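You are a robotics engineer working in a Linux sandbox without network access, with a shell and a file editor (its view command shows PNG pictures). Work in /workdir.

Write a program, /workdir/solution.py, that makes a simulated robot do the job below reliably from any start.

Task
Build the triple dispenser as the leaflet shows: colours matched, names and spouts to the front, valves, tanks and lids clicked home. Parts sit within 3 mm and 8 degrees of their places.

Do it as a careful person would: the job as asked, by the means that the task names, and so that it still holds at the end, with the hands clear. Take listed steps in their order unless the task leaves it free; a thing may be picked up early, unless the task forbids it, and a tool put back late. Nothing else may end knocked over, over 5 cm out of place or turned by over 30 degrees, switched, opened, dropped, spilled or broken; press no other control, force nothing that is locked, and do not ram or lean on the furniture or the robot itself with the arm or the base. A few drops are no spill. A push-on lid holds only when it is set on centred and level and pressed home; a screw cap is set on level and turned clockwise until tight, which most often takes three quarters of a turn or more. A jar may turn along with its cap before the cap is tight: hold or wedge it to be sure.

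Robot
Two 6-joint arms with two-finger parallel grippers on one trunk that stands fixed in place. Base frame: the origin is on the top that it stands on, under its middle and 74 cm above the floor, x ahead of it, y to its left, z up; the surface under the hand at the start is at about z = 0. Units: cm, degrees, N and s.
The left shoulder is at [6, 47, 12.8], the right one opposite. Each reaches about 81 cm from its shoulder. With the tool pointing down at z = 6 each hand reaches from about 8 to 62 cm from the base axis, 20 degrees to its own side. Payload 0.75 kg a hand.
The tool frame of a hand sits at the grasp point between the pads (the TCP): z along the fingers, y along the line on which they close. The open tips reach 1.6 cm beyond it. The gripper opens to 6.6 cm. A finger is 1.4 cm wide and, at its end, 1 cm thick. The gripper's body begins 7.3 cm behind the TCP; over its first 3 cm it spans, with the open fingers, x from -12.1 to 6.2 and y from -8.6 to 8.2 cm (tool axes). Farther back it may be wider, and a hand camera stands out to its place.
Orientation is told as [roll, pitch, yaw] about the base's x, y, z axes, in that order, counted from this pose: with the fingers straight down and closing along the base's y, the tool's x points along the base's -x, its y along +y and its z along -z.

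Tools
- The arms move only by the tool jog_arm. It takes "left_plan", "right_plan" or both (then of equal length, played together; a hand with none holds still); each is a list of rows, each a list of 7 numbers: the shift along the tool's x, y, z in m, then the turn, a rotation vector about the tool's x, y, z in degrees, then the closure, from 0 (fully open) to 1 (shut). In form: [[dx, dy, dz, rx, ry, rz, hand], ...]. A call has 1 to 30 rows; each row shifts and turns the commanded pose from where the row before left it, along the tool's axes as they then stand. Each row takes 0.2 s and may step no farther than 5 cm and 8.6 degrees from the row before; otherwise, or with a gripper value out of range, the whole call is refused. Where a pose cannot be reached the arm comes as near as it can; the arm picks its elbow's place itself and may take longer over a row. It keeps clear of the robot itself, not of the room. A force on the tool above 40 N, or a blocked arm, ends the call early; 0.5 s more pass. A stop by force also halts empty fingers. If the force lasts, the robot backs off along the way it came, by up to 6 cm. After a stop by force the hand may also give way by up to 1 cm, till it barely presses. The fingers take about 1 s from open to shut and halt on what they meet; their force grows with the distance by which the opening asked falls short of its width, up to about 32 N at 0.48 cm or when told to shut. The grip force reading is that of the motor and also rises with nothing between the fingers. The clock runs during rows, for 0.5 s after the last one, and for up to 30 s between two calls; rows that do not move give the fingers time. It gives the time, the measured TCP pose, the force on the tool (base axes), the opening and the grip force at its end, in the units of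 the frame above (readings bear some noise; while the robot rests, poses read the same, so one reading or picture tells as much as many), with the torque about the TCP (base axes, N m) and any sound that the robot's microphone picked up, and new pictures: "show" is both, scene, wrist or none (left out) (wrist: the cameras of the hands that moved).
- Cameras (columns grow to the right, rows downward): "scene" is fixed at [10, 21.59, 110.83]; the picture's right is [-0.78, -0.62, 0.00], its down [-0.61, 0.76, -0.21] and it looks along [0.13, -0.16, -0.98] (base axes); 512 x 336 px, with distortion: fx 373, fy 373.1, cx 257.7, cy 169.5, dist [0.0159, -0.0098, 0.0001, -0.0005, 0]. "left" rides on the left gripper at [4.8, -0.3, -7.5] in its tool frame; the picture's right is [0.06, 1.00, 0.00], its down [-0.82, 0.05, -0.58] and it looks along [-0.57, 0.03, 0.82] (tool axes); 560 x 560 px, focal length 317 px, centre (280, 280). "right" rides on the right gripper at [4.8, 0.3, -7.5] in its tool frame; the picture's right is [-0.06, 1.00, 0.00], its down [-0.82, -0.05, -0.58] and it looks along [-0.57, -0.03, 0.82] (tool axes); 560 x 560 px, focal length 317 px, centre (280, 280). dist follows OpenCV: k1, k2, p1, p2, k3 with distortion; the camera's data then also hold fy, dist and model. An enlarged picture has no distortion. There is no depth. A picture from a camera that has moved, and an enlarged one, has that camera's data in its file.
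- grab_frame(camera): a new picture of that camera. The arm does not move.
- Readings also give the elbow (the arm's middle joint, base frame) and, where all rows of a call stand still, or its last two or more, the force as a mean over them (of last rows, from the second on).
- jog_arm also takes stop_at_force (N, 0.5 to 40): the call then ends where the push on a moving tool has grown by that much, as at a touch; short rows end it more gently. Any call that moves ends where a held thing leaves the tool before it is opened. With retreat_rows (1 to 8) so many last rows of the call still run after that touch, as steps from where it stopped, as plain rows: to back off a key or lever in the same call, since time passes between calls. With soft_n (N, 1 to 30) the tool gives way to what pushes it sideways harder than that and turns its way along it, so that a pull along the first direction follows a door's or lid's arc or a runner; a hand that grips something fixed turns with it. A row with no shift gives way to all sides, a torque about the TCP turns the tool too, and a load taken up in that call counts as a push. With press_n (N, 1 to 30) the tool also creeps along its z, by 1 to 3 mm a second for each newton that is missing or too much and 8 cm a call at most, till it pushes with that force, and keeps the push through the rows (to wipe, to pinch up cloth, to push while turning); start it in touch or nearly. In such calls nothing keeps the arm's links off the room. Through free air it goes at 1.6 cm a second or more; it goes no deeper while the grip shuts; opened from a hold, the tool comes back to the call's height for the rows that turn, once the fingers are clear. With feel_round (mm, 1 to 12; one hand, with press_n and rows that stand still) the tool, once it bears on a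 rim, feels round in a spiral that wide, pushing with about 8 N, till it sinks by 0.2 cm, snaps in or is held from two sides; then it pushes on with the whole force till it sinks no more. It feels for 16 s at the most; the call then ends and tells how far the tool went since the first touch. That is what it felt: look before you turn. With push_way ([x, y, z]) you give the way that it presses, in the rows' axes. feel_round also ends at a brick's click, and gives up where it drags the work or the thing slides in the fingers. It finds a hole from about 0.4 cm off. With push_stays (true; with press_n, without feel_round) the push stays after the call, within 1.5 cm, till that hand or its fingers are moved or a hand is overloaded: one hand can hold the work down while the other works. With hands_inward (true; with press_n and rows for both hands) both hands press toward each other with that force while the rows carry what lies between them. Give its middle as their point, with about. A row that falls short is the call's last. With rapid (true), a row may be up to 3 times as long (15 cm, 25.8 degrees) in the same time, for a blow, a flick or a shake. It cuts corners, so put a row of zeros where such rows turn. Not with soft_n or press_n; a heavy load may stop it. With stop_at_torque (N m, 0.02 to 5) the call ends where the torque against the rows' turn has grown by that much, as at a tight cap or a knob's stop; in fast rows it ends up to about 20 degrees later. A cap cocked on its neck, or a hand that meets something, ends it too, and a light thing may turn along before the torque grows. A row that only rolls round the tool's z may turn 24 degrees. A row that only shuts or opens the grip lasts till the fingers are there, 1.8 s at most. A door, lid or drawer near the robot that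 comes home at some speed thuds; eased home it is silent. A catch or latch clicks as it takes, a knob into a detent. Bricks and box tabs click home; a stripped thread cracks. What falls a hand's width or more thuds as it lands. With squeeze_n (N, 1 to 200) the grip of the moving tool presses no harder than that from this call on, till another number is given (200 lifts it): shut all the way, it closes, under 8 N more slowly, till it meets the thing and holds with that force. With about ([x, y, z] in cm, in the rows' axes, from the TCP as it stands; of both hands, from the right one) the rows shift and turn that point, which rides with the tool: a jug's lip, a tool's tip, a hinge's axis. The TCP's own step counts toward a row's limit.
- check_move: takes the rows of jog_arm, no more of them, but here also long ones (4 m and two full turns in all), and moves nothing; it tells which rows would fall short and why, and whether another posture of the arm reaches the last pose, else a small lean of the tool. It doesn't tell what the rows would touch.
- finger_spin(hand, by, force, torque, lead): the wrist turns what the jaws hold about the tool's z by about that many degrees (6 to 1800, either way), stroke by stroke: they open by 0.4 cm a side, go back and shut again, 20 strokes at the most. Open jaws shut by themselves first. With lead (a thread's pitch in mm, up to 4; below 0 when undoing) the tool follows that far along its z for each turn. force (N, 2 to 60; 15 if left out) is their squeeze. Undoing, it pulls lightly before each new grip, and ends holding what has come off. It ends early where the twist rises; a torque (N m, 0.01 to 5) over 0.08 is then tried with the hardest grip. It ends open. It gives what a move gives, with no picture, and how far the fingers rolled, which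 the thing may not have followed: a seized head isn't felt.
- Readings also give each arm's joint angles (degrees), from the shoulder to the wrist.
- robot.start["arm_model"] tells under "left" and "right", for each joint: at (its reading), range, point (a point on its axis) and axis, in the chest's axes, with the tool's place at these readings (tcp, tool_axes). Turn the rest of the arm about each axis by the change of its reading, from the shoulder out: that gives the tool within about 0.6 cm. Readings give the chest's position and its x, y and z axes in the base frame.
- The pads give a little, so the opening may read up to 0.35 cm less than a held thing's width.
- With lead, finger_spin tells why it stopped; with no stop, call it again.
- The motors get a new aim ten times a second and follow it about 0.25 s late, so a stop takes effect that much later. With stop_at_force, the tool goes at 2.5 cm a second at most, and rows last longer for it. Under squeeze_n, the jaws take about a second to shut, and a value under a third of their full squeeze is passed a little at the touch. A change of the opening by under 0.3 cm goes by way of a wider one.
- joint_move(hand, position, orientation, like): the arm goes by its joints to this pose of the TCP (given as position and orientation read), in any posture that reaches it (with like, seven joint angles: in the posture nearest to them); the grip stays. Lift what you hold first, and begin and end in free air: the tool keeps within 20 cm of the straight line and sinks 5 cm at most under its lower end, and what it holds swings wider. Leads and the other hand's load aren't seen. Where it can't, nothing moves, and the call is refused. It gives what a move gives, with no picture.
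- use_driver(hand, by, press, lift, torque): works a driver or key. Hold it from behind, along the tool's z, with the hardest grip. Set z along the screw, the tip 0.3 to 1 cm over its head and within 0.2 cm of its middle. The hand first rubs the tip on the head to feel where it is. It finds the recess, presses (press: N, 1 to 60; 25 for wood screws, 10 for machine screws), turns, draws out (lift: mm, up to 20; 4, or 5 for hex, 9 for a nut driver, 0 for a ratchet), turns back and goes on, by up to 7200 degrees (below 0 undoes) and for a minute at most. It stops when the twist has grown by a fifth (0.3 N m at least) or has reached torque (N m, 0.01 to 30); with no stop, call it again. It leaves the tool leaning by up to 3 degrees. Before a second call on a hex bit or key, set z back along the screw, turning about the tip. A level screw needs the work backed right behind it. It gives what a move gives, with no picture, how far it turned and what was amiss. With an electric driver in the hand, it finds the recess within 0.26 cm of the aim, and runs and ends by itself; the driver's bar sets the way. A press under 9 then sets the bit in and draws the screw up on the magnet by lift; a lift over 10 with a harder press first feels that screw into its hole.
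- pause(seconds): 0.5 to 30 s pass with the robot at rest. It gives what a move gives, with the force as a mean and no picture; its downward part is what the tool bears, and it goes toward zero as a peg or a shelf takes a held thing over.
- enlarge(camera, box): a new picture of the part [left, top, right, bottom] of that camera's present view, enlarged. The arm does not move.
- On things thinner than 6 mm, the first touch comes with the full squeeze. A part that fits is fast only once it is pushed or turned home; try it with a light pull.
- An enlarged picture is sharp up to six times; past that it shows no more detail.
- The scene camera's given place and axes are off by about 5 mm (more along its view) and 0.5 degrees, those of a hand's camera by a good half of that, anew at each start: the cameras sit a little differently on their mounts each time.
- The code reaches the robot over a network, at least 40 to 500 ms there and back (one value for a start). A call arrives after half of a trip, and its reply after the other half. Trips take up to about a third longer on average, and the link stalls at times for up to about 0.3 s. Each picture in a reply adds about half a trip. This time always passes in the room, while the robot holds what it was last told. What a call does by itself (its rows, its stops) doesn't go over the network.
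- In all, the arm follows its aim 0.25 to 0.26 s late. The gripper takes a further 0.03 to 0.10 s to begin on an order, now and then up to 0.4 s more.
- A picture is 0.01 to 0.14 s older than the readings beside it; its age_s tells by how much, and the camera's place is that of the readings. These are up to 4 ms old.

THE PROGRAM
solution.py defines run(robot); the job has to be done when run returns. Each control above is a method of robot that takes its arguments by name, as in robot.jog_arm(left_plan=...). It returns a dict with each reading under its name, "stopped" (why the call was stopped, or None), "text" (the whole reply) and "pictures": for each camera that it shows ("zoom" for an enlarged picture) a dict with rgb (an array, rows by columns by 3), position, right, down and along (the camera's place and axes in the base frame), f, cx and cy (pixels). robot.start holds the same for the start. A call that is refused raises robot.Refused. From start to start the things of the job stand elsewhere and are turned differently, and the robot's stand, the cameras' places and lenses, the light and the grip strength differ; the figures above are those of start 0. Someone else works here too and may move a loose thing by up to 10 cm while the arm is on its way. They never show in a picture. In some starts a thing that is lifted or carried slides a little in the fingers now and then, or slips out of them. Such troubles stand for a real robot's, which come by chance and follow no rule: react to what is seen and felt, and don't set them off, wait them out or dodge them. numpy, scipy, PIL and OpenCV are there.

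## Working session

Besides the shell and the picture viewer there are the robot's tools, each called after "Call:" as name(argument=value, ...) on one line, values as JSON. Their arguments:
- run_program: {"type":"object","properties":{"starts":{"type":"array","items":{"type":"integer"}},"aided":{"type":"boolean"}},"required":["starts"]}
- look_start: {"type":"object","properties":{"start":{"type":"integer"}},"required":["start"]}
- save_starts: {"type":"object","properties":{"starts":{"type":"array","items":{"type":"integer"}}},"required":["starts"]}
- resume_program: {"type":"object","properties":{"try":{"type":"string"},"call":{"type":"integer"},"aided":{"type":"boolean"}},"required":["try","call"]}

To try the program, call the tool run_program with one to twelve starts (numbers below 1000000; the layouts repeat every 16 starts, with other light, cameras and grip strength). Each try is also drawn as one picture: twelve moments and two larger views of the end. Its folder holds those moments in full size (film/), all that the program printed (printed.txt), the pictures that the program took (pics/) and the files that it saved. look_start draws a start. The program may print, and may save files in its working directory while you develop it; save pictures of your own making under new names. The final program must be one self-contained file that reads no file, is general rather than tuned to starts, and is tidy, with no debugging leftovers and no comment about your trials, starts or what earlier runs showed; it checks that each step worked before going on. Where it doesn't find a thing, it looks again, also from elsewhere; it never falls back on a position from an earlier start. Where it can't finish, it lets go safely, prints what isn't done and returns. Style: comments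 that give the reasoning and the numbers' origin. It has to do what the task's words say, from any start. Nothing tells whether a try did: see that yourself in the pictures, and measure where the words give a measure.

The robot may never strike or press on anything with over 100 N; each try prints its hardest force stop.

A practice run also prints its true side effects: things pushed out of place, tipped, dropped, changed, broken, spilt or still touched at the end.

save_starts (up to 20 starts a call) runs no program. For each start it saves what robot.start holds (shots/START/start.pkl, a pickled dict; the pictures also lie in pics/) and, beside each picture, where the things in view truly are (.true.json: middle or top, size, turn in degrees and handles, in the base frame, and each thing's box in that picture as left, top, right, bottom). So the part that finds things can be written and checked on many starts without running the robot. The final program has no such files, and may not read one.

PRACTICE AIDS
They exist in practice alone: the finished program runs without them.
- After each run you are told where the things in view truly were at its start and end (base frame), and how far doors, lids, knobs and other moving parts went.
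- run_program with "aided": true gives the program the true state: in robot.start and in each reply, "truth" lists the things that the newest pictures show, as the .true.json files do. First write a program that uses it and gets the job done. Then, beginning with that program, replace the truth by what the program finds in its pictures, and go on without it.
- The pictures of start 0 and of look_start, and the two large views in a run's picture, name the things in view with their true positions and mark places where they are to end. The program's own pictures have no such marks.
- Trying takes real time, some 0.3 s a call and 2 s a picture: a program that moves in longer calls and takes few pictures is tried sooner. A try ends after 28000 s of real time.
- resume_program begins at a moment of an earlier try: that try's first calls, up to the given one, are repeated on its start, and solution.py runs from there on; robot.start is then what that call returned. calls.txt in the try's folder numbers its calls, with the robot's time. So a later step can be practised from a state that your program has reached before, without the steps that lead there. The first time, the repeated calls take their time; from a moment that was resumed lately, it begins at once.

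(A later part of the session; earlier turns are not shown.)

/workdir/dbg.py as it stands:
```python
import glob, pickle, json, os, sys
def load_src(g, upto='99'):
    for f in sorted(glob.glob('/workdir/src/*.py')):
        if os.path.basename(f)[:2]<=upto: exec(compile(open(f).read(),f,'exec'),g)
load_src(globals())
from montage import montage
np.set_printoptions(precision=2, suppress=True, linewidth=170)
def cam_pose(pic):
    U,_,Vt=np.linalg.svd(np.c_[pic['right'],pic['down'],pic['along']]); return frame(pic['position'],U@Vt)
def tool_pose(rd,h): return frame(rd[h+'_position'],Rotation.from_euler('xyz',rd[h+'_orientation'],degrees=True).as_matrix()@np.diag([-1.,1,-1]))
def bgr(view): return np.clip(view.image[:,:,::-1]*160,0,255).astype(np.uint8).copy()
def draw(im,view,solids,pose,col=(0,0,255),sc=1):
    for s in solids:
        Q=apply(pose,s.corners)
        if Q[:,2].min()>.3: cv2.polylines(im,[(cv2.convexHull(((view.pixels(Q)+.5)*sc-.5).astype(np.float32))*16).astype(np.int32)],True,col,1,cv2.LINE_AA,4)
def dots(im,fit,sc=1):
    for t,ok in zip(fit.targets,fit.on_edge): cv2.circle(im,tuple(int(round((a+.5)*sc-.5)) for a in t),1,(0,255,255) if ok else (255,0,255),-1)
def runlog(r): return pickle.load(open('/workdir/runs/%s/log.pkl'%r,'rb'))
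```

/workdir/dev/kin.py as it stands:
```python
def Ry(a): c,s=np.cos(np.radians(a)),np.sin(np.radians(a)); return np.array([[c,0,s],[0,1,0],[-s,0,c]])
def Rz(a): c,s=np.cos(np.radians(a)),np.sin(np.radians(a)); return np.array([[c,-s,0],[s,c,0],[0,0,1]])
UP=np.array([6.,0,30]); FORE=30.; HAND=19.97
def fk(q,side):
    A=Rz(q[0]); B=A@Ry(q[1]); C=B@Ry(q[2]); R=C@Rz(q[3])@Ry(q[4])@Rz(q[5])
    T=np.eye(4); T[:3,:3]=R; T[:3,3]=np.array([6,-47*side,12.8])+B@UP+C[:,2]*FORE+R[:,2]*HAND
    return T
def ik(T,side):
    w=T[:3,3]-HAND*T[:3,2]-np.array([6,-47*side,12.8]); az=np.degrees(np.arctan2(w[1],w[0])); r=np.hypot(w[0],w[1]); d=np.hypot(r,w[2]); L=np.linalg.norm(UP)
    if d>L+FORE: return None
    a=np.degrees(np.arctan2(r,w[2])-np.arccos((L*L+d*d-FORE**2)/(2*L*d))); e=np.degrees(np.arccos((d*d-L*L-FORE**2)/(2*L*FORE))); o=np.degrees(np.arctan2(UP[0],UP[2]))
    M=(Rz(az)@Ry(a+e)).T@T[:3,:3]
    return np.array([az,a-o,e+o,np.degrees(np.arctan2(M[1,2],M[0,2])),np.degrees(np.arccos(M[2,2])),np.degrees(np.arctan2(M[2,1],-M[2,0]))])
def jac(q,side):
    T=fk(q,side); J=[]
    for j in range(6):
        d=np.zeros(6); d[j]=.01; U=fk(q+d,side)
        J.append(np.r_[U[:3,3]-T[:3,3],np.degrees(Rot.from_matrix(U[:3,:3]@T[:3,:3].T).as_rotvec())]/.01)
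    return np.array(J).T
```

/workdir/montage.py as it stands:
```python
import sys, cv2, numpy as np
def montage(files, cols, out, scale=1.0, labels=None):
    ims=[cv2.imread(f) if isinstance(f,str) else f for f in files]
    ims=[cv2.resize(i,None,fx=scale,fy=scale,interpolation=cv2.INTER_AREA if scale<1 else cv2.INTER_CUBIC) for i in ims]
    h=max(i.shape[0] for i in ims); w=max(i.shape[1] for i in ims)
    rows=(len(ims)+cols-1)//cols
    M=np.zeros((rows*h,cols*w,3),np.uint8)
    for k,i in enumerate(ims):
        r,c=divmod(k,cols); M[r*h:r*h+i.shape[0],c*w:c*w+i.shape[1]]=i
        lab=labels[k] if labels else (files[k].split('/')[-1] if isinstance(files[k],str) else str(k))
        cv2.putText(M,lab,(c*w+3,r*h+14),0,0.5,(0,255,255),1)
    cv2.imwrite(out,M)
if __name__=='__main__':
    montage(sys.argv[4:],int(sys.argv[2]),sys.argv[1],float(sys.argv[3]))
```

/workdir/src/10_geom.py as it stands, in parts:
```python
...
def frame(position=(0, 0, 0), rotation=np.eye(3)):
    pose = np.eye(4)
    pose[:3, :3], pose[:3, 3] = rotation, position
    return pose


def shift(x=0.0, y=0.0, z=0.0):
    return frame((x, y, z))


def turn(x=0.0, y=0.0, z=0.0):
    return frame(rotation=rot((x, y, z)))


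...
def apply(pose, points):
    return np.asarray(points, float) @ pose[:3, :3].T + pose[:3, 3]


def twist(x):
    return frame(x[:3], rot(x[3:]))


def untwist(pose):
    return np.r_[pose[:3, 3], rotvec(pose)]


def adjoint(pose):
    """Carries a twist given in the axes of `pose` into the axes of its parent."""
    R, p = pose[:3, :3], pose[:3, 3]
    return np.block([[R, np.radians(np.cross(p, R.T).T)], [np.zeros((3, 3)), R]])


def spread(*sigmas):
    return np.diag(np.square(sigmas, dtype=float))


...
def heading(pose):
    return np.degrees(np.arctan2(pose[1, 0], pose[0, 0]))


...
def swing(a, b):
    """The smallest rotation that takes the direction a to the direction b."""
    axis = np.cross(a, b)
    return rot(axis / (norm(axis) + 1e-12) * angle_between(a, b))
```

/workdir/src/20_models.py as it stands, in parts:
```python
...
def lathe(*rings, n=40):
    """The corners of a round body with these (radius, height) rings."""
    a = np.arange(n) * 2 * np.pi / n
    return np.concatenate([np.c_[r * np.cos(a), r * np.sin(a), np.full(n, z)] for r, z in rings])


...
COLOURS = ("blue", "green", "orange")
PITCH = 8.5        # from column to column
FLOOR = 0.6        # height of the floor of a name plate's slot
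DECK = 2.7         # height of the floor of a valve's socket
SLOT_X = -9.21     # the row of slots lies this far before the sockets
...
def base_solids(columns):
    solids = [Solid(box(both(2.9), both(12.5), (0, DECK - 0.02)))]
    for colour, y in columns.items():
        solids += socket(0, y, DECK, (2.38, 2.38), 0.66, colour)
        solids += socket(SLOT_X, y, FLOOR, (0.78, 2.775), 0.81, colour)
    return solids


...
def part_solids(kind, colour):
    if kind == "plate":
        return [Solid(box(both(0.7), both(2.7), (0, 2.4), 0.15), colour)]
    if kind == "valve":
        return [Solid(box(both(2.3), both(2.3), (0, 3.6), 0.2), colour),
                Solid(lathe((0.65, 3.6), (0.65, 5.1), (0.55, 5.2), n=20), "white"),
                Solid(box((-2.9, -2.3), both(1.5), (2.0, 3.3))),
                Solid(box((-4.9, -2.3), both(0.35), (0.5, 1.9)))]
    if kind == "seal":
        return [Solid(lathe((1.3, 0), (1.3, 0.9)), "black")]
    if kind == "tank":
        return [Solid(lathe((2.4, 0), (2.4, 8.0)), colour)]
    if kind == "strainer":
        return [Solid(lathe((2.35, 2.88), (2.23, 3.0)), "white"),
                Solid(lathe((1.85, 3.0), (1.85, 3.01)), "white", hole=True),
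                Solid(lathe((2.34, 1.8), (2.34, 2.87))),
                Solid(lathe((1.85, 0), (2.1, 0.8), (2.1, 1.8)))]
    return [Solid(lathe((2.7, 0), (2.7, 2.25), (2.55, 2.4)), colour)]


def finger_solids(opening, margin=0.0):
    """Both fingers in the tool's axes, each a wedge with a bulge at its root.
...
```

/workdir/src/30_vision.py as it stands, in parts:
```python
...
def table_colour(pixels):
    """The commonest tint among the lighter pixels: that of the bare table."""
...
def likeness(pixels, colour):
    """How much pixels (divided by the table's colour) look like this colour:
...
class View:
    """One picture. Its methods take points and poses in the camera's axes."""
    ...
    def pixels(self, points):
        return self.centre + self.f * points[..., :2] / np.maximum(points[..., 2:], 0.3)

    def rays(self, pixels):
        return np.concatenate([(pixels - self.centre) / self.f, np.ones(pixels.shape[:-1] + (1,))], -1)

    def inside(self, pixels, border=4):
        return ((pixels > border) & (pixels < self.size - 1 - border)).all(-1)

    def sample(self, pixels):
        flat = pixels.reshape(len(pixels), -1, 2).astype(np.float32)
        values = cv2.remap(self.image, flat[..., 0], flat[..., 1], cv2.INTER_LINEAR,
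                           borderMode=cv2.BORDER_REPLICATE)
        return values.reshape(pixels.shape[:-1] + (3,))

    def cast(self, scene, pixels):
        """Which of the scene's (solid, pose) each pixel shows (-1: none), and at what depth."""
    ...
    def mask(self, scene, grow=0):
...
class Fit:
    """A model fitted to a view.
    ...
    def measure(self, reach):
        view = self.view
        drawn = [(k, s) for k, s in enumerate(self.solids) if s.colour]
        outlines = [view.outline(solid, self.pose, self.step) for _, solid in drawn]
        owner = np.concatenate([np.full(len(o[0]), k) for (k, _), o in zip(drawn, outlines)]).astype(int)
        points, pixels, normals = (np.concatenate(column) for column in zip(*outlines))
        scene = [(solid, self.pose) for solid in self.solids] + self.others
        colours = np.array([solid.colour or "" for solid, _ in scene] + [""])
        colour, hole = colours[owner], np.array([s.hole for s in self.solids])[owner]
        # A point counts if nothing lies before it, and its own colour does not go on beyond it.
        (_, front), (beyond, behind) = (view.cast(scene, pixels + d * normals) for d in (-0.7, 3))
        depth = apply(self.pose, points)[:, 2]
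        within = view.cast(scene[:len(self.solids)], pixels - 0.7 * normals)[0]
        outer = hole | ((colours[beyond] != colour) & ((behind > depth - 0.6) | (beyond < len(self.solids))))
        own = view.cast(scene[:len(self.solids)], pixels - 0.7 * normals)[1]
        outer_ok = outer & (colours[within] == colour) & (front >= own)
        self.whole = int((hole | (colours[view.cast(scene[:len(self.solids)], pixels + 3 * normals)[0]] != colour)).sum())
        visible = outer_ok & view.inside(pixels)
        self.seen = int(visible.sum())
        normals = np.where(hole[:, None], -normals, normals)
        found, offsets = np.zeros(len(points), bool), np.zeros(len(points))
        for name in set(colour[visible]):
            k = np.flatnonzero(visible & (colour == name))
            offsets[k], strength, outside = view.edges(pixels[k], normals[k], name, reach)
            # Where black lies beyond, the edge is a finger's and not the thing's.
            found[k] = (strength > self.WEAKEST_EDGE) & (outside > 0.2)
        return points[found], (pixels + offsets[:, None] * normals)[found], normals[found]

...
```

View /workdir/v/a.png

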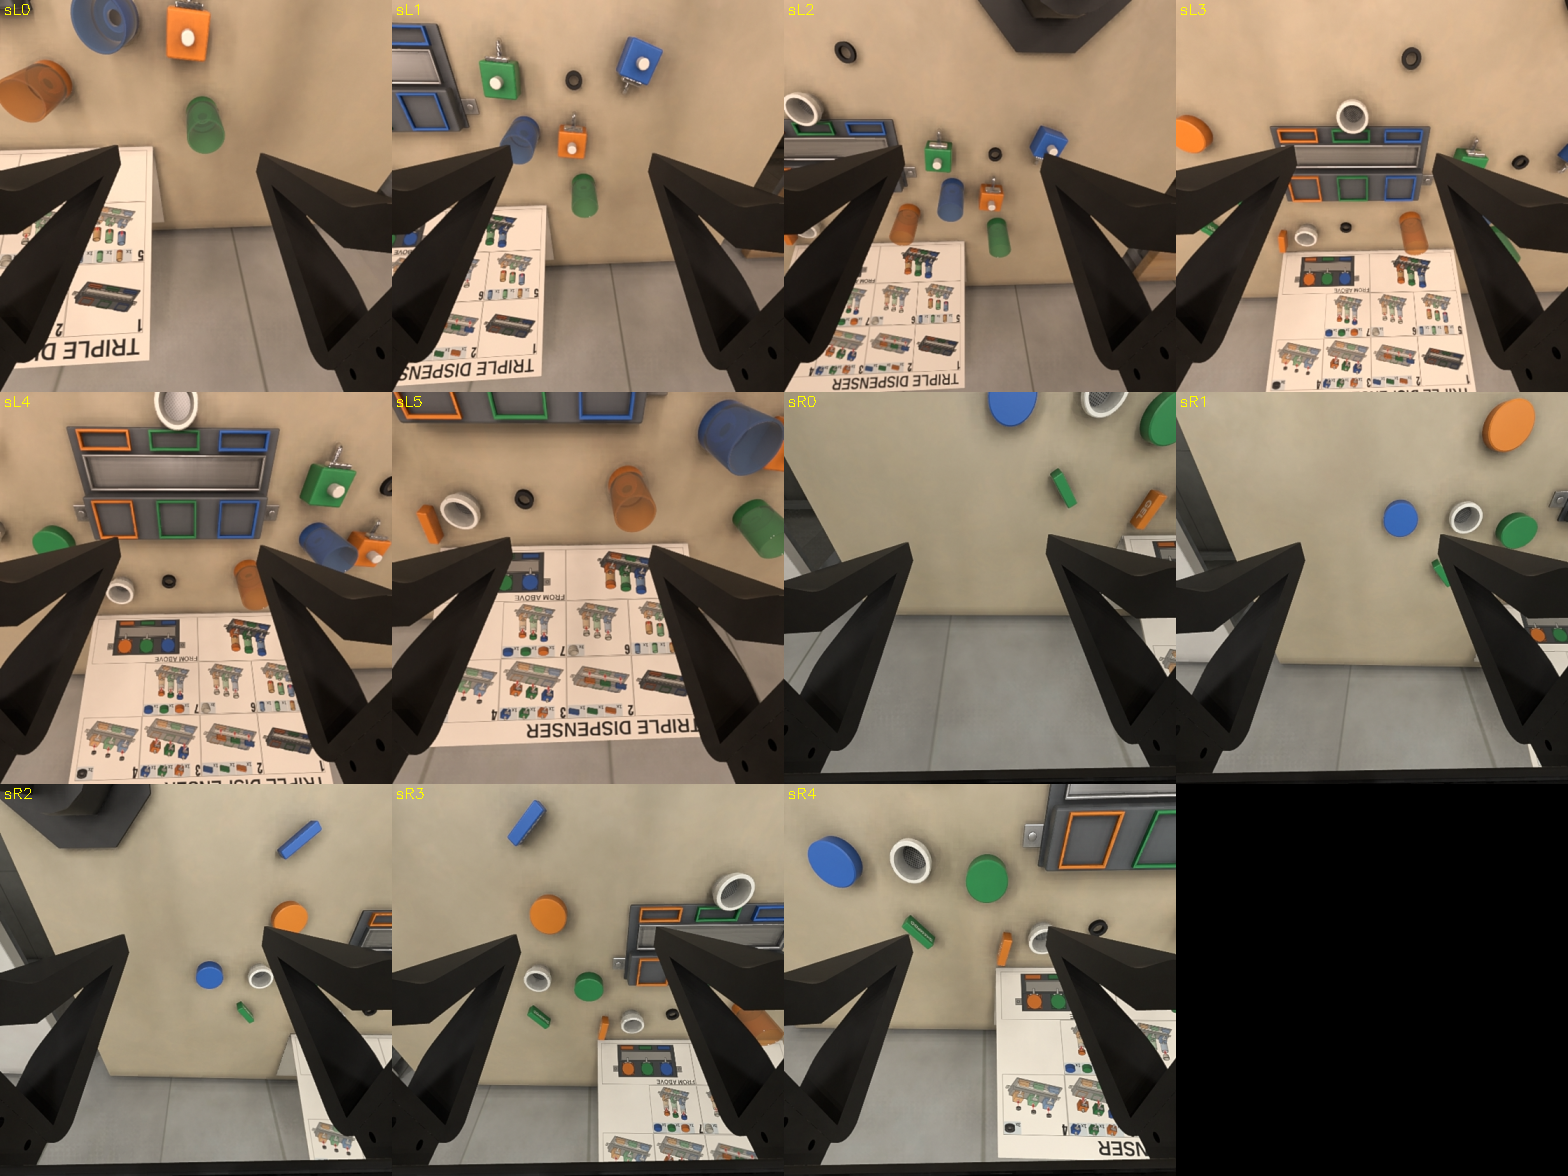

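View /workdir/v/b.png

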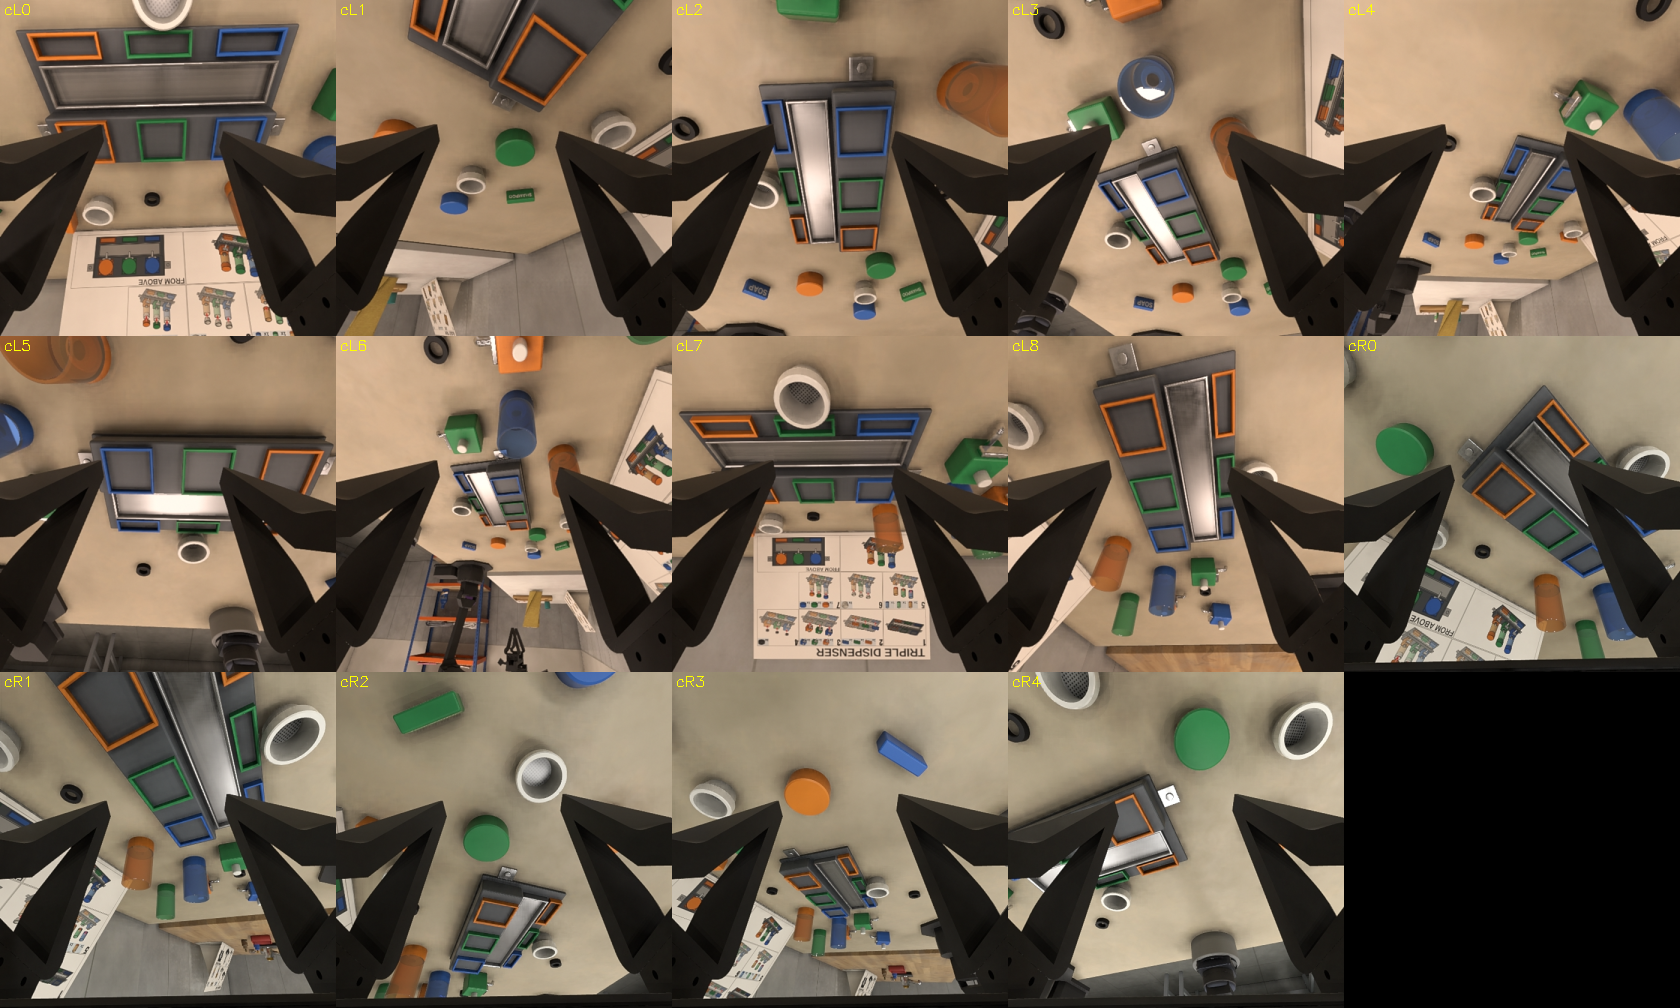

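```bash
cd /workdir && python3 - <<'E'
import re
s=open('src/30_vision.py').read()
a=s.index("        # A point counts if nothing lies before it")
b=s.index("        self.seen = int(visible.sum())")
s=s[:a]+'''        # A point counts if nothing lies before it, and its own colour does not go on beyond it.
        own = len(self.solids)
        within = view.cast(scene, pixels - 0.7 * normals)[0]
        beyond, behind = view.cast(scene, pixels + 3 * normals)
        open_beyond = (colours[beyond] != colour) & ((beyond < own) | (behind > apply(self.pose, points)[:, 2] - 0.6))
        visible = (within < own) & (colours[within] == colour) & (hole | open_beyond) & view.inside(pixels)
'''+s[b:]
open('src/30_vision.py','w').write(s)
s=open('src/20_models.py').read()
s=s.replace("lathe((0.65, 3.6), (0.65, 5.1), (0.55, 5.2), n=20)","lathe((0.7, 3.6), (0.7, 5.08), (0.58, 5.2), n=20)")
open('src/20_models.py','w').write(s)
E
cat > t.py <<'E'
from dbg import *
exec(open('dev/kin.py').read().replace('Rot.','Rotation.'))
def ortho(view,cam,z,yaw,centre=(33,5),half=36,res=3):
    a=np.arange(-half,half,1/res); X,Y=np.meshgrid(a,a,indexing='ij')
    T=shift(*centre,0)@turn(z=yaw)
    P=apply(inv(cam)@T,np.stack([X,Y,0*X+z],-1)); px=view.pixels(P)
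    return view.sample(px),view.inside(px)&(P[...,2]>1),T,a
def ring(inner,res):
    a=np.arange(-4*res,4*res+1)/res
    d=np.maximum(abs(a)[:,None]-inner[0],abs(a)[None]-inner[1])-0.13
    near,far=np.exp(-(d/0.4)**2),np.exp(-(d/1.0)**2)
    return (near/near.sum()-far/far.sum()).astype(np.float32)
def find_base(view,cam,res=3):
    best=(0,)
    for yaw in range(-24,25,4):
        score={}
        (hi,ok1,T,a),(lo,ok2,_,_)=ortho(view,cam,DECK+.66,yaw),ortho(view,cam,FLOOR+.8,yaw)
        for c in COLOURS:
            s1=cv2.filter2D(likeness(hi,c).clip(0,1)*ok1,-1,ring((2.38,2.38),res)); s2=cv2.filter2D(likeness(lo,c).clip(0,1)*ok2,-1,ring((.78,2.775),res))
            k=np.ones((3,3),np.uint8)
            score[c]=np.sqrt(cv2.dilate(s1,k).clip(0))+np.roll(np.sqrt(cv2.dilate(s2,k).clip(0)),round(-SLOT_X*res),0)
        for order in itertools.permutations(COLOURS):
            tot=sum(np.roll(score[c],-round(y*res),1) for c,y in zip(order,(PITCH,0,-PITCH)))
            tot=cv2.GaussianBlur(tot,(0,0),1)
            i,j=np.unravel_index(tot.argmax(),tot.shape)
            if tot[i,j]>best[0]: best=(tot[i,j],T@shift(a[i],a[j]),order)
    return best
import time
ims=[];out={}
for s in range(12):
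    L={l['name']:l for l in runlog('006_start%d'%s)}
    white=table_colour(np.concatenate([L[n]['pic']['rgb'][:200:2,::2].reshape(-1,3) for n in L if n[:2]=='sL']))
    res=[]
    for n in('sL3','sL4'):
        v=View(L[n]['pic'],white); cam=cam_pose(L[n]['pic']); t=time.time()
        sc,D,order=find_base(v,cam); t1=time.time()-t
        S=base_solids(dict(zip(order,(PITCH,0,-PITCH))))
        F=[(x,inv(cam)@tool_pose(L[n]['read'],'left')) for x in finger_solids(6.6,.25)]
        f=Fit(v,S,inv(cam)@D,spread(1,1,1,3,3,3),F,reaches=(12,8,5,3,3))
        print(s,n,'%.2f'%sc,D[:3,3],round(heading(D)),[o[0] for o in order],f.seen,'%.2f'%f.support,f.change,'%.2f %.2f'%(t1,time.time()-t-t1))
        if n=='sL4': im=bgr(v); dots(im,f); ims.append(im[:300])
        res.append((sc,cam@f.pose))
    out[s]=max(res,key=lambda r:r[0])[1]
pickle.dump(out,open('base0.pkl','wb'))
montage(ims,3,'v/a.png',0.9)
E
python3 t.py
```

```text
0 sL3 2.53 [34.29 10.44  0.  ] 4 ['b', 'g', 'o'] 342 0.84 [ 0.55 -0.25 -1.11 -1.16  1.38 -1.14] 3.45 0.59
0 sL4 2.75 [35.36  9.51  0.  ] 4 ['b', 'g', 'o'] 504 0.99 [-0.12 -0.25 -0.43 -1.7   1.74 -1.16] 3.32 0.28
1 sL3 2.46 [31.67  5.    0.  ] 0 ['b', 'g', 'o'] 336 0.89 [ 0.22  0.15  0.43 -0.06 -3.59  0.49] 2.61 0.30
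1 sL4 2.51 [32.    5.33  0.  ] 0 ['b', 'g', 'o'] 478 0.96 [-0.18 -0.2   0.15  1.01 -0.89  0.58] 2.61 0.40
2 sL3 2.92 [31.67 14.33  0.  ] 0 ['b', 'g', 'o'] 383 0.98 [ 0.35  0.07  0.04  0.2  -2.56 -1.12] 3.05 0.48
2 sL4 2.61 [32.   14.67  0.  ] 0 ['b', 'g', 'o'] 517 0.98 [ 0.01  0.05 -0.17 -0.29 -1.18 -1.25] 3.84 0.72
3 sL3 2.95 [38.48 11.63  0.  ] -4 ['b', 'g', 'o'] 340 0.93 [ 0.13  0.19  0.6   3.32 -3.74  3.36] 4.56 0.27
3 sL4 2.66 [37.67 12.    0.  ] 0 ['b', 'g', 'o'] 455 0.99 [ 0.22  0.15  0.01  4.24 -3.34 -0.54] 2.27 0.26
4 sL3 3.08 [36.67 11.67  0.  ] 0 ['b', 'g', 'o'] 341 0.90 [-0.   -0.01  0.09  1.87  0.09  0.93] 2.11 0.20
4 sL4 2.92 [36.33 11.    0.  ] 0 ['b', 'g', 'o'] 481 0.99 [0.07 0.12 0.34 1.49 0.12 0.94] 3.07 0.32
5 sL3 2.87 [35.64 10.2   0.  ] 4 ['b', 'g', 'o'] 331 0.92 [ 0.18 -0.01  0.28 -1.99 -0.7  -0.12] 2.80 0.24
5 sL4 2.96 [36.36  9.58  0.  ] 4 ['b', 'g', 'o'] 498 0.97 [-0.26 -0.12  0.57 -1.96 -0.76 -0.17] 3.13 0.80
6 sL3 2.38 [35.03 -0.2   0.  ] 4 ['b', 'g', 'o'] 277 0.84 [ 0.03 -0.12  0.24 -1.95  0.64 -1.84] 5.15 0.73
6 sL4 2.80 [35.75 -0.82  0.  ] 4 ['b', 'g', 'o'] 499 0.95 [-0.35  0.03  0.8  -1.74  1.33 -1.9 ] 5.02 0.65
7 sL3 2.85 [30.95 15.22  0.  ] 4 ['b', 'g', 'o'] 382 0.94 [ 0.23 -0.   -0.06  0.12 -1.56 -1.28] 4.49 0.68
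7 sL4 2.44 [31.33 14.57  0.  ] 4 ['b', 'g', 'o'] 459 0.97 [-0.07 -0.03  0.01 -0.84 -0.18 -1.43] 7.50 0.61
8 sL3 3.02 [34.67 12.33  0.  ] 0 ['b', 'g', 'o'] 360 0.94 [-0.05 -0.16  0.2  -3.15  1.54 -2.47] 2.53 0.24
8 sL4 2.86 [35.67 13.    0.  ] 0 ['b', 'g', 'o'] 507 0.98 [-0.25 -0.36  0.79 -3.7   0.24 -2.53] 2.15 0.25
9 sL3 2.89 [29.33 15.33  0.  ] 0 ['b', 'g', 'o'] 396 0.94 [ 0.17 -0.01  0.   -0.1   0.57  1.11] 2.22 0.25
9 sL4 1.96 [30.   14.67  0.  ] 0 ['b', 'g', 'o'] 366 0.99 [-0.17  0.08  0.47 -1.47  2.08  1.01] 3.13 0.51
10 sL3 2.37 [39.    0.33  0.  ] 0 ['b', 'g', 'o'] 216 0.84 [ 0.04  0.13  0.48  1.43 -4.93 -0.51] 2.78 0.29
10 sL4 2.44 [38.    1.33  0.  ] 0 ['b', 'g', 'o'] 430 0.96 [ 0.43 -0.25 -0.5   2.94 -3.94 -0.47] 3.43 0.44
11 sL3 2.85 [35.33 11.    0.  ] 0 ['b', 'g', 'o'] 353 0.92 [ 0.    0.09 -0.28  1.63  1.58 -0.81] 2.18 0.25
11 sL4 2.88 [35.33 11.    0.  ] 0 ['b', 'g', 'o'] 516 0.97 [-0.12 -0.22  0.2   0.77  1.32 -0.97] 2.13 0.29
```

View /workdir/v/a.png

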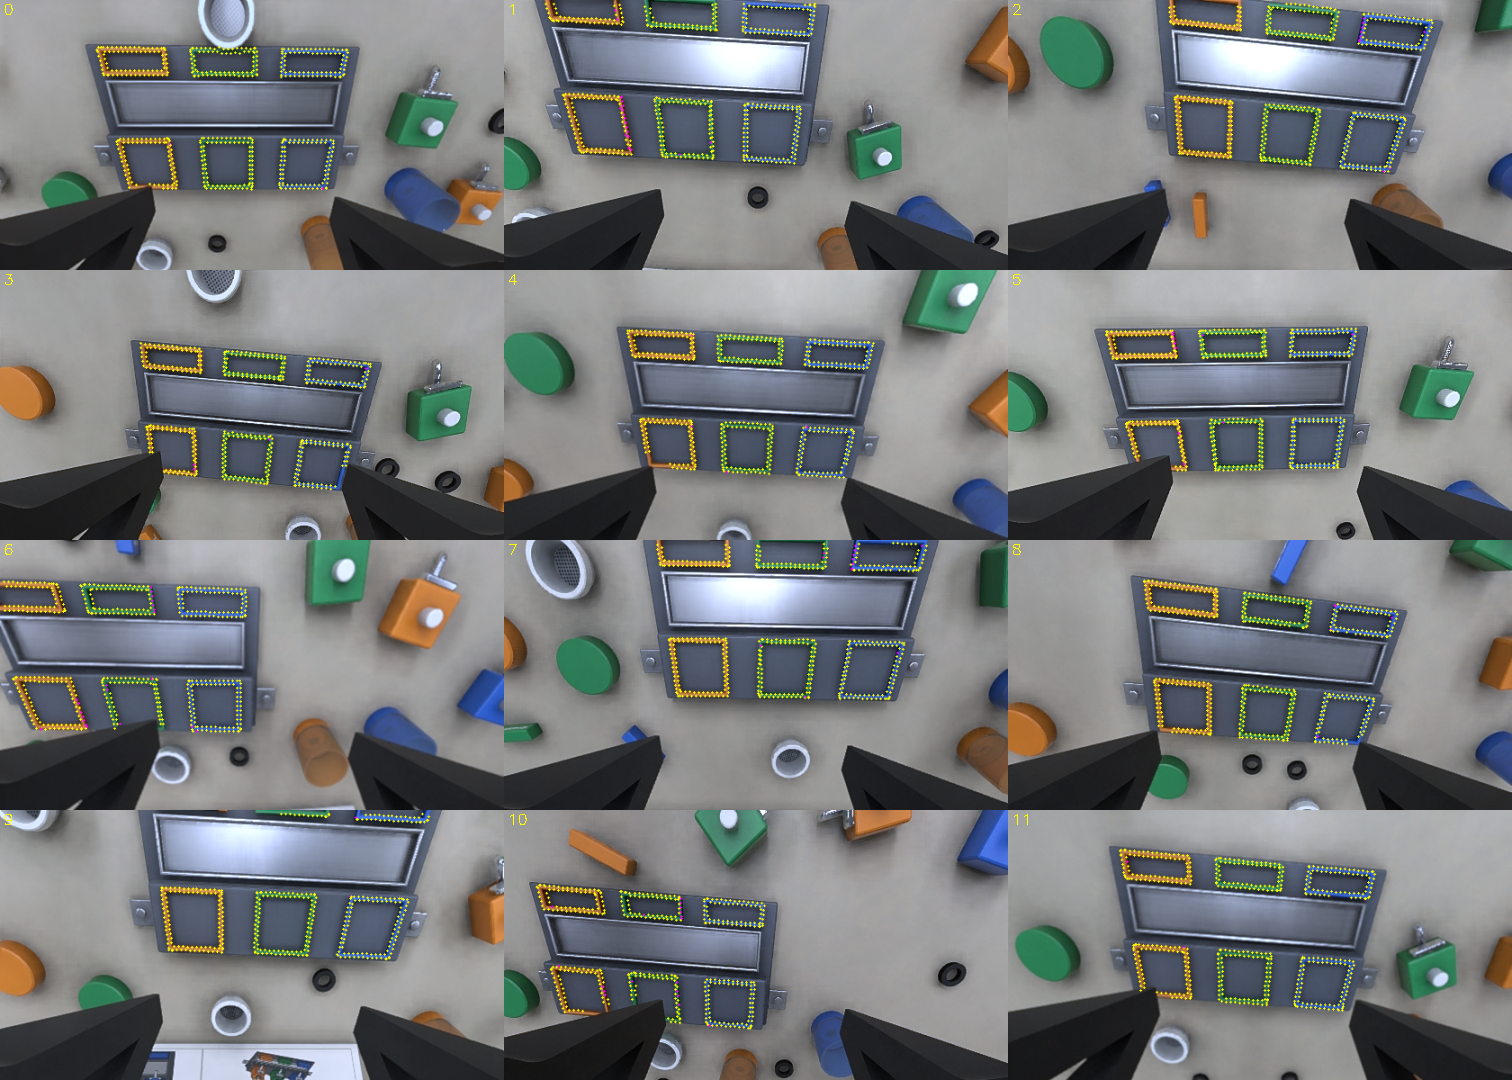

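```bash
cd /workdir && cat > an1.py <<'E'
from dbg import *
def coarse(view,solids,pose,hidden,radius):
    tot=0
    for c in {s.colour for s in solids if s.colour}:
        m=view.mask([(s,pose) for s in solids if s.colour==c]).astype(np.float32)
        L=likeness(view.image,c).clip(0,1).astype(np.float32)
        L=cv2.GaussianBlur(L,(0,0),1.5)-cv2.GaussianBlur(L,(0,0),6)
        tot=tot+cv2.matchTemplate(cv2.copyMakeBorder(L*~hidden,*[radius]*4,cv2.BORDER_CONSTANT),m,cv2.TM_CCORR)
    d=np.array(np.unravel_index(tot.argmax(),tot.shape))[::-1]-radius
    m=view.mask([(s,pose) for s in solids if s.colour])&~hidden
    if not m.any(): return pose
    c=np.argwhere(m).mean(0)[::-1]
    return frame(rotation=swing(view.rays(c),view.rays(c+d)))@pose
B=pickle.load(open('base0.pkl','rb')); S=base_solids(dict(zip(COLOURS,(PITCH,0,-PITCH))))
MOUNT={}
data=[]
for s in range(12):
    log=runlog('006_start%d'%s); D=shift(*B[s][:2,3],0)@turn(z=0)
    for h in('left','right'):
        LL=[l for l in log if l['hand']==h]
        white=table_colour(np.concatenate([l['pic']['rgb'][:200:2,::2].reshape(-1,3) for l in LL]))
        v=View(LL[0]['pic'],white); M=inv(cam_pose(LL[0]['pic']))@tool_pose(LL[0]['read'],h)
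        W=finger_solids(LL[0]['read'][h+'_grip_width'])
        ff=Fit(v,W,M@twist([.16,.03,.37,0,0,0]),spread(.25,.2,.35,.3,.3,.3),reaches=(25,20,12,6,3,3),step=3)
        print(s,h,'finger',ff.seen,'%.2f'%ff.support,ff.change,np.sqrt(np.diag(ff.cov)))
        for l in LL:
            v=View(l['pic'],white); cam=cam_pose(l['pic']); F=[(x,ff.pose) for x in finger_solids(6.6,.2)]
            hid=v.mask(F)
            if (v.mask([(x,inv(cam)@D) for x in S[1:]])&~hid).sum()<1200: continue
            T=coarse(v,S,inv(cam)@D,hid,50)
            f=Fit(v,S,T,spread(1.5,1.5,1.5,4,4,4),F,reaches=(14,12,8,5,3,3))
            print('   ',l['name'],f.seen,'%.2f'%f.support,untwist(inv(D)@cam@f.pose),np.sqrt(np.diag(f.cov)))
            if f.support>.75 and f.hits>100: data.append(dict(s=s,h=h,name=l['name'],read=l['read'],cam=cam,M=M,pose=f.pose,info=f.information,finger=ff.pose,fcov=ff.cov))
pickle.dump(data,open('an1.pkl','wb'))
E
python3 an1.py > an1.txt; head -60 an1.txt; grep -c . an1.txt; python3 -c "
import pickle; print(len(pickle.load(open('/workdir/an1.pkl','rb'))))"
```

```text
0 left finger 131 1.00 [-0.14 -0.31  0.42  0.15  0.14 -0.07] [0.01 0.01 0.02 0.21 0.2  0.14]
    sL1 142 0.87 [ 2.43 -1.13  1.58 -3.58 -0.62  2.98] [0.09 0.1  0.17 1.07 0.74 0.43]
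    sL2 111 0.78 [ 1.17 -0.24  0.58 -1.33 -4.18  3.49] [0.12 0.37 0.55 1.39 2.18 0.46]
    sL3 344 0.83 [-0.43  0.98 -1.12 -1.18  1.67  2.84] [0.05 0.03 0.07 0.46 0.58 0.2 ]
    sL4 497 0.99 [-0.   -0.   -0.43 -1.76  1.73  2.83] [0.01 0.01 0.05 0.28 0.41 0.06]
    sL5 178 0.97 [ 0.82 -0.81 -0.08 -2.34 -1.57  3.16] [0.07 0.02 0.07 0.38 1.35 0.08]
    cL0 609 0.94 [ 0.5   0.53 -0.71 -1.9   2.13  4.09] [0.01 0.01 0.02 0.12 0.19 0.03]
    cL1 253 0.87 [-0.47  0.27 -0.86 -1.98  2.85  3.84] [0.02 0.02 0.07 0.4  0.23 0.14]
    cL2 515 0.85 [ 1.06  0.23 -0.01 -2.35  0.96  4.56] [0.01 0.02 0.03 0.11 0.16 0.06]
    cL3 381 0.73 [ 1.64 -0.79  0.66 -3.17  0.75  4.04] [0.03 0.06 0.07 0.17 0.21 0.11]
    cL4 285 0.82 [ 1.63  0.34  0.05 -2.93  2.11  4.16] [0.05 0.11 0.07 0.21 0.31 0.15]
    cL5 435 0.81 [ 0.52  0.28 -0.07 -2.44  1.69  3.73] [0.02 0.01 0.03 0.17 0.15 0.08]
    cL6 255 0.78 [ 2.66 -1.34  1.78 -3.35  0.16  3.82] [0.05 0.15 0.1  0.26 0.31 0.19]
    cL7 471 0.90 [ 0.74  1.73 -1.35 -1.67  2.53  4.52] [0.02 0.02 0.02 0.16 0.15 0.12]
    cL8 536 0.94 [ 0.06  0.9  -0.9  -1.73  2.58  3.26] [0.01 0.01 0.02 0.11 0.2  0.06]
0 right finger 127 0.99 [-0.09 -0.16  0.75  0.04  0.16  0.1 ] [0.01 0.01 0.02 0.21 0.21 0.13]
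    sR3 165 0.90 [ 1.46  0.86 -0.08  1.83 -1.23 -2.47] [0.06 0.09 0.14 0.79 0.84 0.28]
    sR4 194 0.89 [ 2.05  1.69 -0.2   1.47 -2.28 -2.55] [0.05 0.08 0.09 0.65 0.84 0.18]
    cR0 357 0.94 [ 1.47  1.14 -0.28  1.45  0.36 -2.67] [0.02 0.02 0.02 0.15 0.32 0.1 ]
    cR1 507 0.35 [ 0.96 -1.09 -0.25  2.18  1.24 -2.44] [0.01 0.04 0.03 0.26 0.33 0.12]
    cR2 346 0.71 [ 2.3   1.89  0.07  1.67 -0.41 -2.6 ] [0.04 0.09 0.06 0.14 0.18 0.13]
    cR3 260 0.83 [ 2.48  1.3  -0.03  1.7   1.23 -2.82] [0.06 0.15 0.07 0.21 0.31 0.18]
    cR4 174 0.68 [ 1.14  1.91 -0.47  2.81  0.65 -2.56] [0.11 0.07 0.21 0.45 0.53 0.19]
1 left finger 141 0.99 [-0.06 -0.03 -0.08 -0.24  0.02  0.28] [0.01 0.01 0.02 0.21 0.19 0.13]
    sL2 105 0.92 [ 0.3   0.4   0.5   1.11 -3.34  1.06] [0.07 0.2  0.28 0.98 1.44 0.38]
    sL3 334 0.90 [ 0.07  0.01  0.42 -0.06 -3.57  0.5 ] [0.03 0.03 0.08 0.51 0.69 0.15]
    sL4 478 0.95 [ 0.   -0.    0.15  1.02 -0.9   0.58] [0.01 0.01 0.04 0.21 0.29 0.05]
    cL0 392 0.91 [-0.09 -0.06  0.04  0.74 -1.2   0.6 ] [0.02 0.01 0.02 0.16 0.31 0.06]
    cL1 346 0.91 [-0.25 -0.32  0.02 -0.18 -1.1   0.46] [0.01 0.02 0.05 0.24 0.15 0.11]
    cL2 350 0.83 [-0.08 -0.2   0.02  0.5  -0.97  0.5 ] [0.02 0.05 0.04 0.16 0.21 0.08]
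    cL3 316 0.67 [-0.29 -0.75 -0.56  0.   -0.74  0.24] [0.07 0.12 0.1  0.21 0.23 0.16]
    cL4 288 0.82 [ 0.12 -0.13  0.05  0.25 -1.03  0.71] [0.03 0.1  0.06 0.19 0.28 0.14]
    cL5 271 0.83 [-0.31 -0.2  -0.07  0.15 -0.83  0.44] [0.05 0.02 0.06 0.25 0.19 0.15]
    cL6 208 0.82 [-0.1  -0.47 -0.32  0.19 -0.51  0.35] [0.1  0.29 0.17 0.31 0.39 0.25]
    cL7 452 0.89 [-0.13 -0.13  0.14 -0.06 -0.81  0.33] [0.01 0.01 0.02 0.16 0.17 0.08]
    cL8 520 0.92 [-0.31  0.01  0.06 -0.09 -1.08  0.41] [0.01 0.01 0.03 0.14 0.17 0.05]
1 right finger 144 1.00 [ 0.11  0.09 -0.12 -0.16  0.14  0.11] [0.01 0.01 0.02 0.2  0.19 0.13]
    sR3 307 0.96 [-0.4   0.09  0.45  0.95 -2.26 -1.52] [0.03 0.04 0.1  0.42 0.7  0.12]
    sR4 126 0.94 [-0.14  0.77  0.08  1.97 -2.54 -1.36] [0.08 0.09 0.12 0.87 1.48 0.15]
    cR0 505 0.89 [-0.52  0.08  0.19  0.51  0.09 -1.7 ] [0.01 0.01 0.02 0.13 0.14 0.05]
    cR1 411 0.89 [-0.83  0.04  0.16  0.82  0.32 -1.63] [0.01 0.02 0.03 0.16 0.12 0.06]
    cR2 334 0.74 [ 0.15  0.27  0.41  0.58 -0.54 -1.69] [0.06 0.09 0.06 0.15 0.16 0.14]
    cR3 320 0.83 [-0.08 -0.35  0.25  0.65  0.46 -1.76] [0.03 0.08 0.05 0.16 0.24 0.13]
    cR4 348 0.77 [-0.12  0.08  0.21  0.61 -0.46 -1.6 ] [0.05 0.02 0.06 0.18 0.19 0.12]
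2 left finger 134 0.99 [-0.09 -0.09  0.24  0.15 -0.01 -0.18] [0.01 0.01 0.02 0.21 0.2  0.14]
    sL1 158 0.90 [-0.55  0.74 -0.23  1.76 -1.76 -1.  ] [0.06 0.12 0.14 0.75 1.04 0.2 ]
    sL2 189 0.97 [-0.39 -0.01  0.17 -0.58 -3.48 -1.26] [0.04 0.1  0.19 0.71 0.99 0.19]
    sL3 381 0.96 [ 0.01  0.    0.05  0.29 -2.73 -1.09] [0.03 0.02 0.06 0.47 0.58 0.16]
    sL4 517 0.97 [-0.01  0.31 -0.17 -0.3  -1.19 -1.24] [0.01 0.01 0.04 0.24 0.31 0.05]
    cL0 471 0.90 [-0.08  0.37 -0.32 -0.47 -1.23 -1.43] [0.01 0.01 0.02 0.13 0.19 0.05]
    cL1 55 1.00 [ 0.06  0.19 -0.46 -0.47 -1.07 -1.26] [0.22 0.09 0.71 1.95 2.62 0.55]
    cL2 561 0.91 [-0.73  0.36 -0.33 -0.16 -0.84 -1.49] [0.01 0.01 0.02 0.1  0.13 0.05]
    cL3 263 0.63 [-1.41  0.2  -1.09  0.12  0.18 -1.58] [0.07 0.12 0.13 0.34 0.3  0.16]
    cL4 355 0.88 [-0.74 -0.01 -0.21  0.16 -0.97 -1.36] [0.02 0.05 0.04 0.18 0.25 0.1 ]
    cL5 357 0.75 [-0.78  0.89 -0.6   0.34 -0.31 -1.39] [0.05 0.01 0.06 0.2  0.18 0.15]
    cL6 251 0.75 [-1.21  0.21 -0.67 -0.16 -0.86 -1.35] [0.06 0.13 0.1  0.24 0.29 0.18]
    cL7 615 0.96 [-0.17  0.2  -0.12  0.16 -0.89 -1.48] [0.01 0.01 0.02 0.11 0.12 0.06]
    cL8 390 0.88 [ 0.11  0.75 -0.3   0.02 -1.78 -1.45] [0.01 0.03 0.03 0.13 0.21 0.07]
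2 right finger 145 0.98 [-0.05 -0.09 -0.29  0.01 -0.06 -0.22] [0.01 0.01 0.02 0.2  0.19 0.13]
    sR3 154 0.97 [ 0.91  0.52  0.35 -1.27 -7.34  1.89] [0.05 0.15 0.29 0.81 1.67 0.19]
264
195
```

```bash
cd /workdir && cat > an2.py <<'E'
from dbg import *
exec(open('dev/kin.py').read().replace('Rot.','Rotation.'))
from scipy.optimize import least_squares
data=pickle.load(open('an1.pkl','rb')); B=pickle.load(open('base0.pkl','rb'))
SIDE={'left':-1,'right':1}
def qs(d):
    return ik(tool_pose(d['read'],d['h']),SIDE[d['h']])
def torques(q):
    A=Rz(q[0]); Bm=A@Ry(q[1]); C=Bm@Ry(q[2]); E=C@Rz(q[3]); W=E@Ry(q[4]); R=W@Rz(q[5])
    sh=np.zeros(3); el=Bm@UP; wr=el+C[:,2]*FORE; tcp=wr+R[:,2]*HAND
    masses=[(0.8,el*0.6),(0.6,el+(wr-el)*.6),(0.7,wr+R[:,2]*9-R[:,0]*2)]
    ax=[(A[:,2],sh,0),(A[:,1],sh,0),(Bm[:,1],el,1),(C[:,2],wr,2),(E[:,1],wr,2),(R[:,2],wr,2)]
    return np.array([sum(m*9.81*np.cross(p-o,[0,0,-1])@a/100 for m,p in masses[k:]) for a,o,k in ax])
def solve(s,mode,verbose=False,play=.15):
    dd=[d for d in data if d['s']==s and d['info'].trace()>0]
    for d in dd:
        d['q']=qs(d); d['tau']=torques(d['q']); d['J']=jac(d['q'],SIDE[d['h']])
    def model(x,d):
        a=x[4+24*(d['h']=='right'):][:24]
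        dq=a[:6]+a[18:24]*d['tau']+KS*d['tau']
        side=SIDE[d['h']]; O=shift(6,-47*side,0)
        T=O@twist(a[12:18])@inv(O)@fk(d['q']+dq,side)
        cam=T@twist(a[6:12])@inv(d['M'])
        return cam
    def res(x,raw=False):
        D=shift(x[0],x[1],x[2])@turn(z=x[3]); r=[]; out=[]
        for d in dd:
            cam=model(x,d); e=untwist(inv(d['pose'])@inv(cam)@D)
            if 'L' not in d:
                T=fk(d['q'],SIDE[d['h']]); G=adjoint(inv(D)@frame(T[:3,3]))@d['J']
                C=2*np.linalg.inv(d['info'])+G@G.T*play**2+spread(.02,.02,.03,.1,.1,.05); d['L']=np.linalg.cholesky(np.linalg.inv(C)).T; d['G']=G
            r.append(d['L']@e); 
            T=fk(d['q'],SIDE[d['h']]); out.append(np.linalg.solve(d['G'],e))
        if raw: return np.array(r),np.array(out)
        for h in('left','right'):
            a=x[4+24*(h=='right'):][:24]; d=[d for d in dd if d['h']==h]
            if d:
                d=d[0]; e=untwist(inv(d['finger'])@d['M']@inv(twist(a[6:12]))@twist([.16,.03,.37,0,0,0]))
                r.append(np.linalg.cholesky(np.linalg.inv(d['fcov']+spread(.03,.03,.03,.05,.05,.05))).T@e)
            r.append(a/np.r_[[2]*6,[.3]*6,[mode[0]]*3,[mode[1]]*3,[mode[2]]*6])
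        r.append([x[2]/mode[3],x[3]/mode[4]])
        return np.concatenate(r)
    for d in dd: d.pop('L',None)
    x=np.zeros(52); x[:2]=B[s][:2,3]
    o=least_squares(res,x,loss='soft_l1',f_scale=2,max_nfev=10); r,e=res(o.x,True)
    if verbose:
        print(s,'base',o.x[:4],'chi',np.sqrt((r**2).mean()).round(2))
        for k in(0,1): print('    ',o.x[4+24*k:][:6],o.x[4+24*k:][12:18],o.x[4+24*k:][18:24])
    return o.cost,r,e,dd,o.x
KS=np.zeros(6)
if __name__=='__main__':
  for mode in [(1e-3,1e-3,1e-3,1e-3,1e-3),(1e-3,1e-3,1e-3,.5,2),(1e-3,1e-3,.5,.5,2),(.4,.5,.5,.5,2)]:
    R=[solve(s,mode,mode[2]>.1 and mode[0]<.1) for s in range(12)]
    print(mode,sum(r[0] for r in R),np.sqrt((np.concatenate([r[1] for r in R])**2).mean(0)))
E
time python3 an2.py
```

```text
Still running in the background as job /tmp/bash_jobs.1000/a380cf2e81a7 (pid 1874).
```

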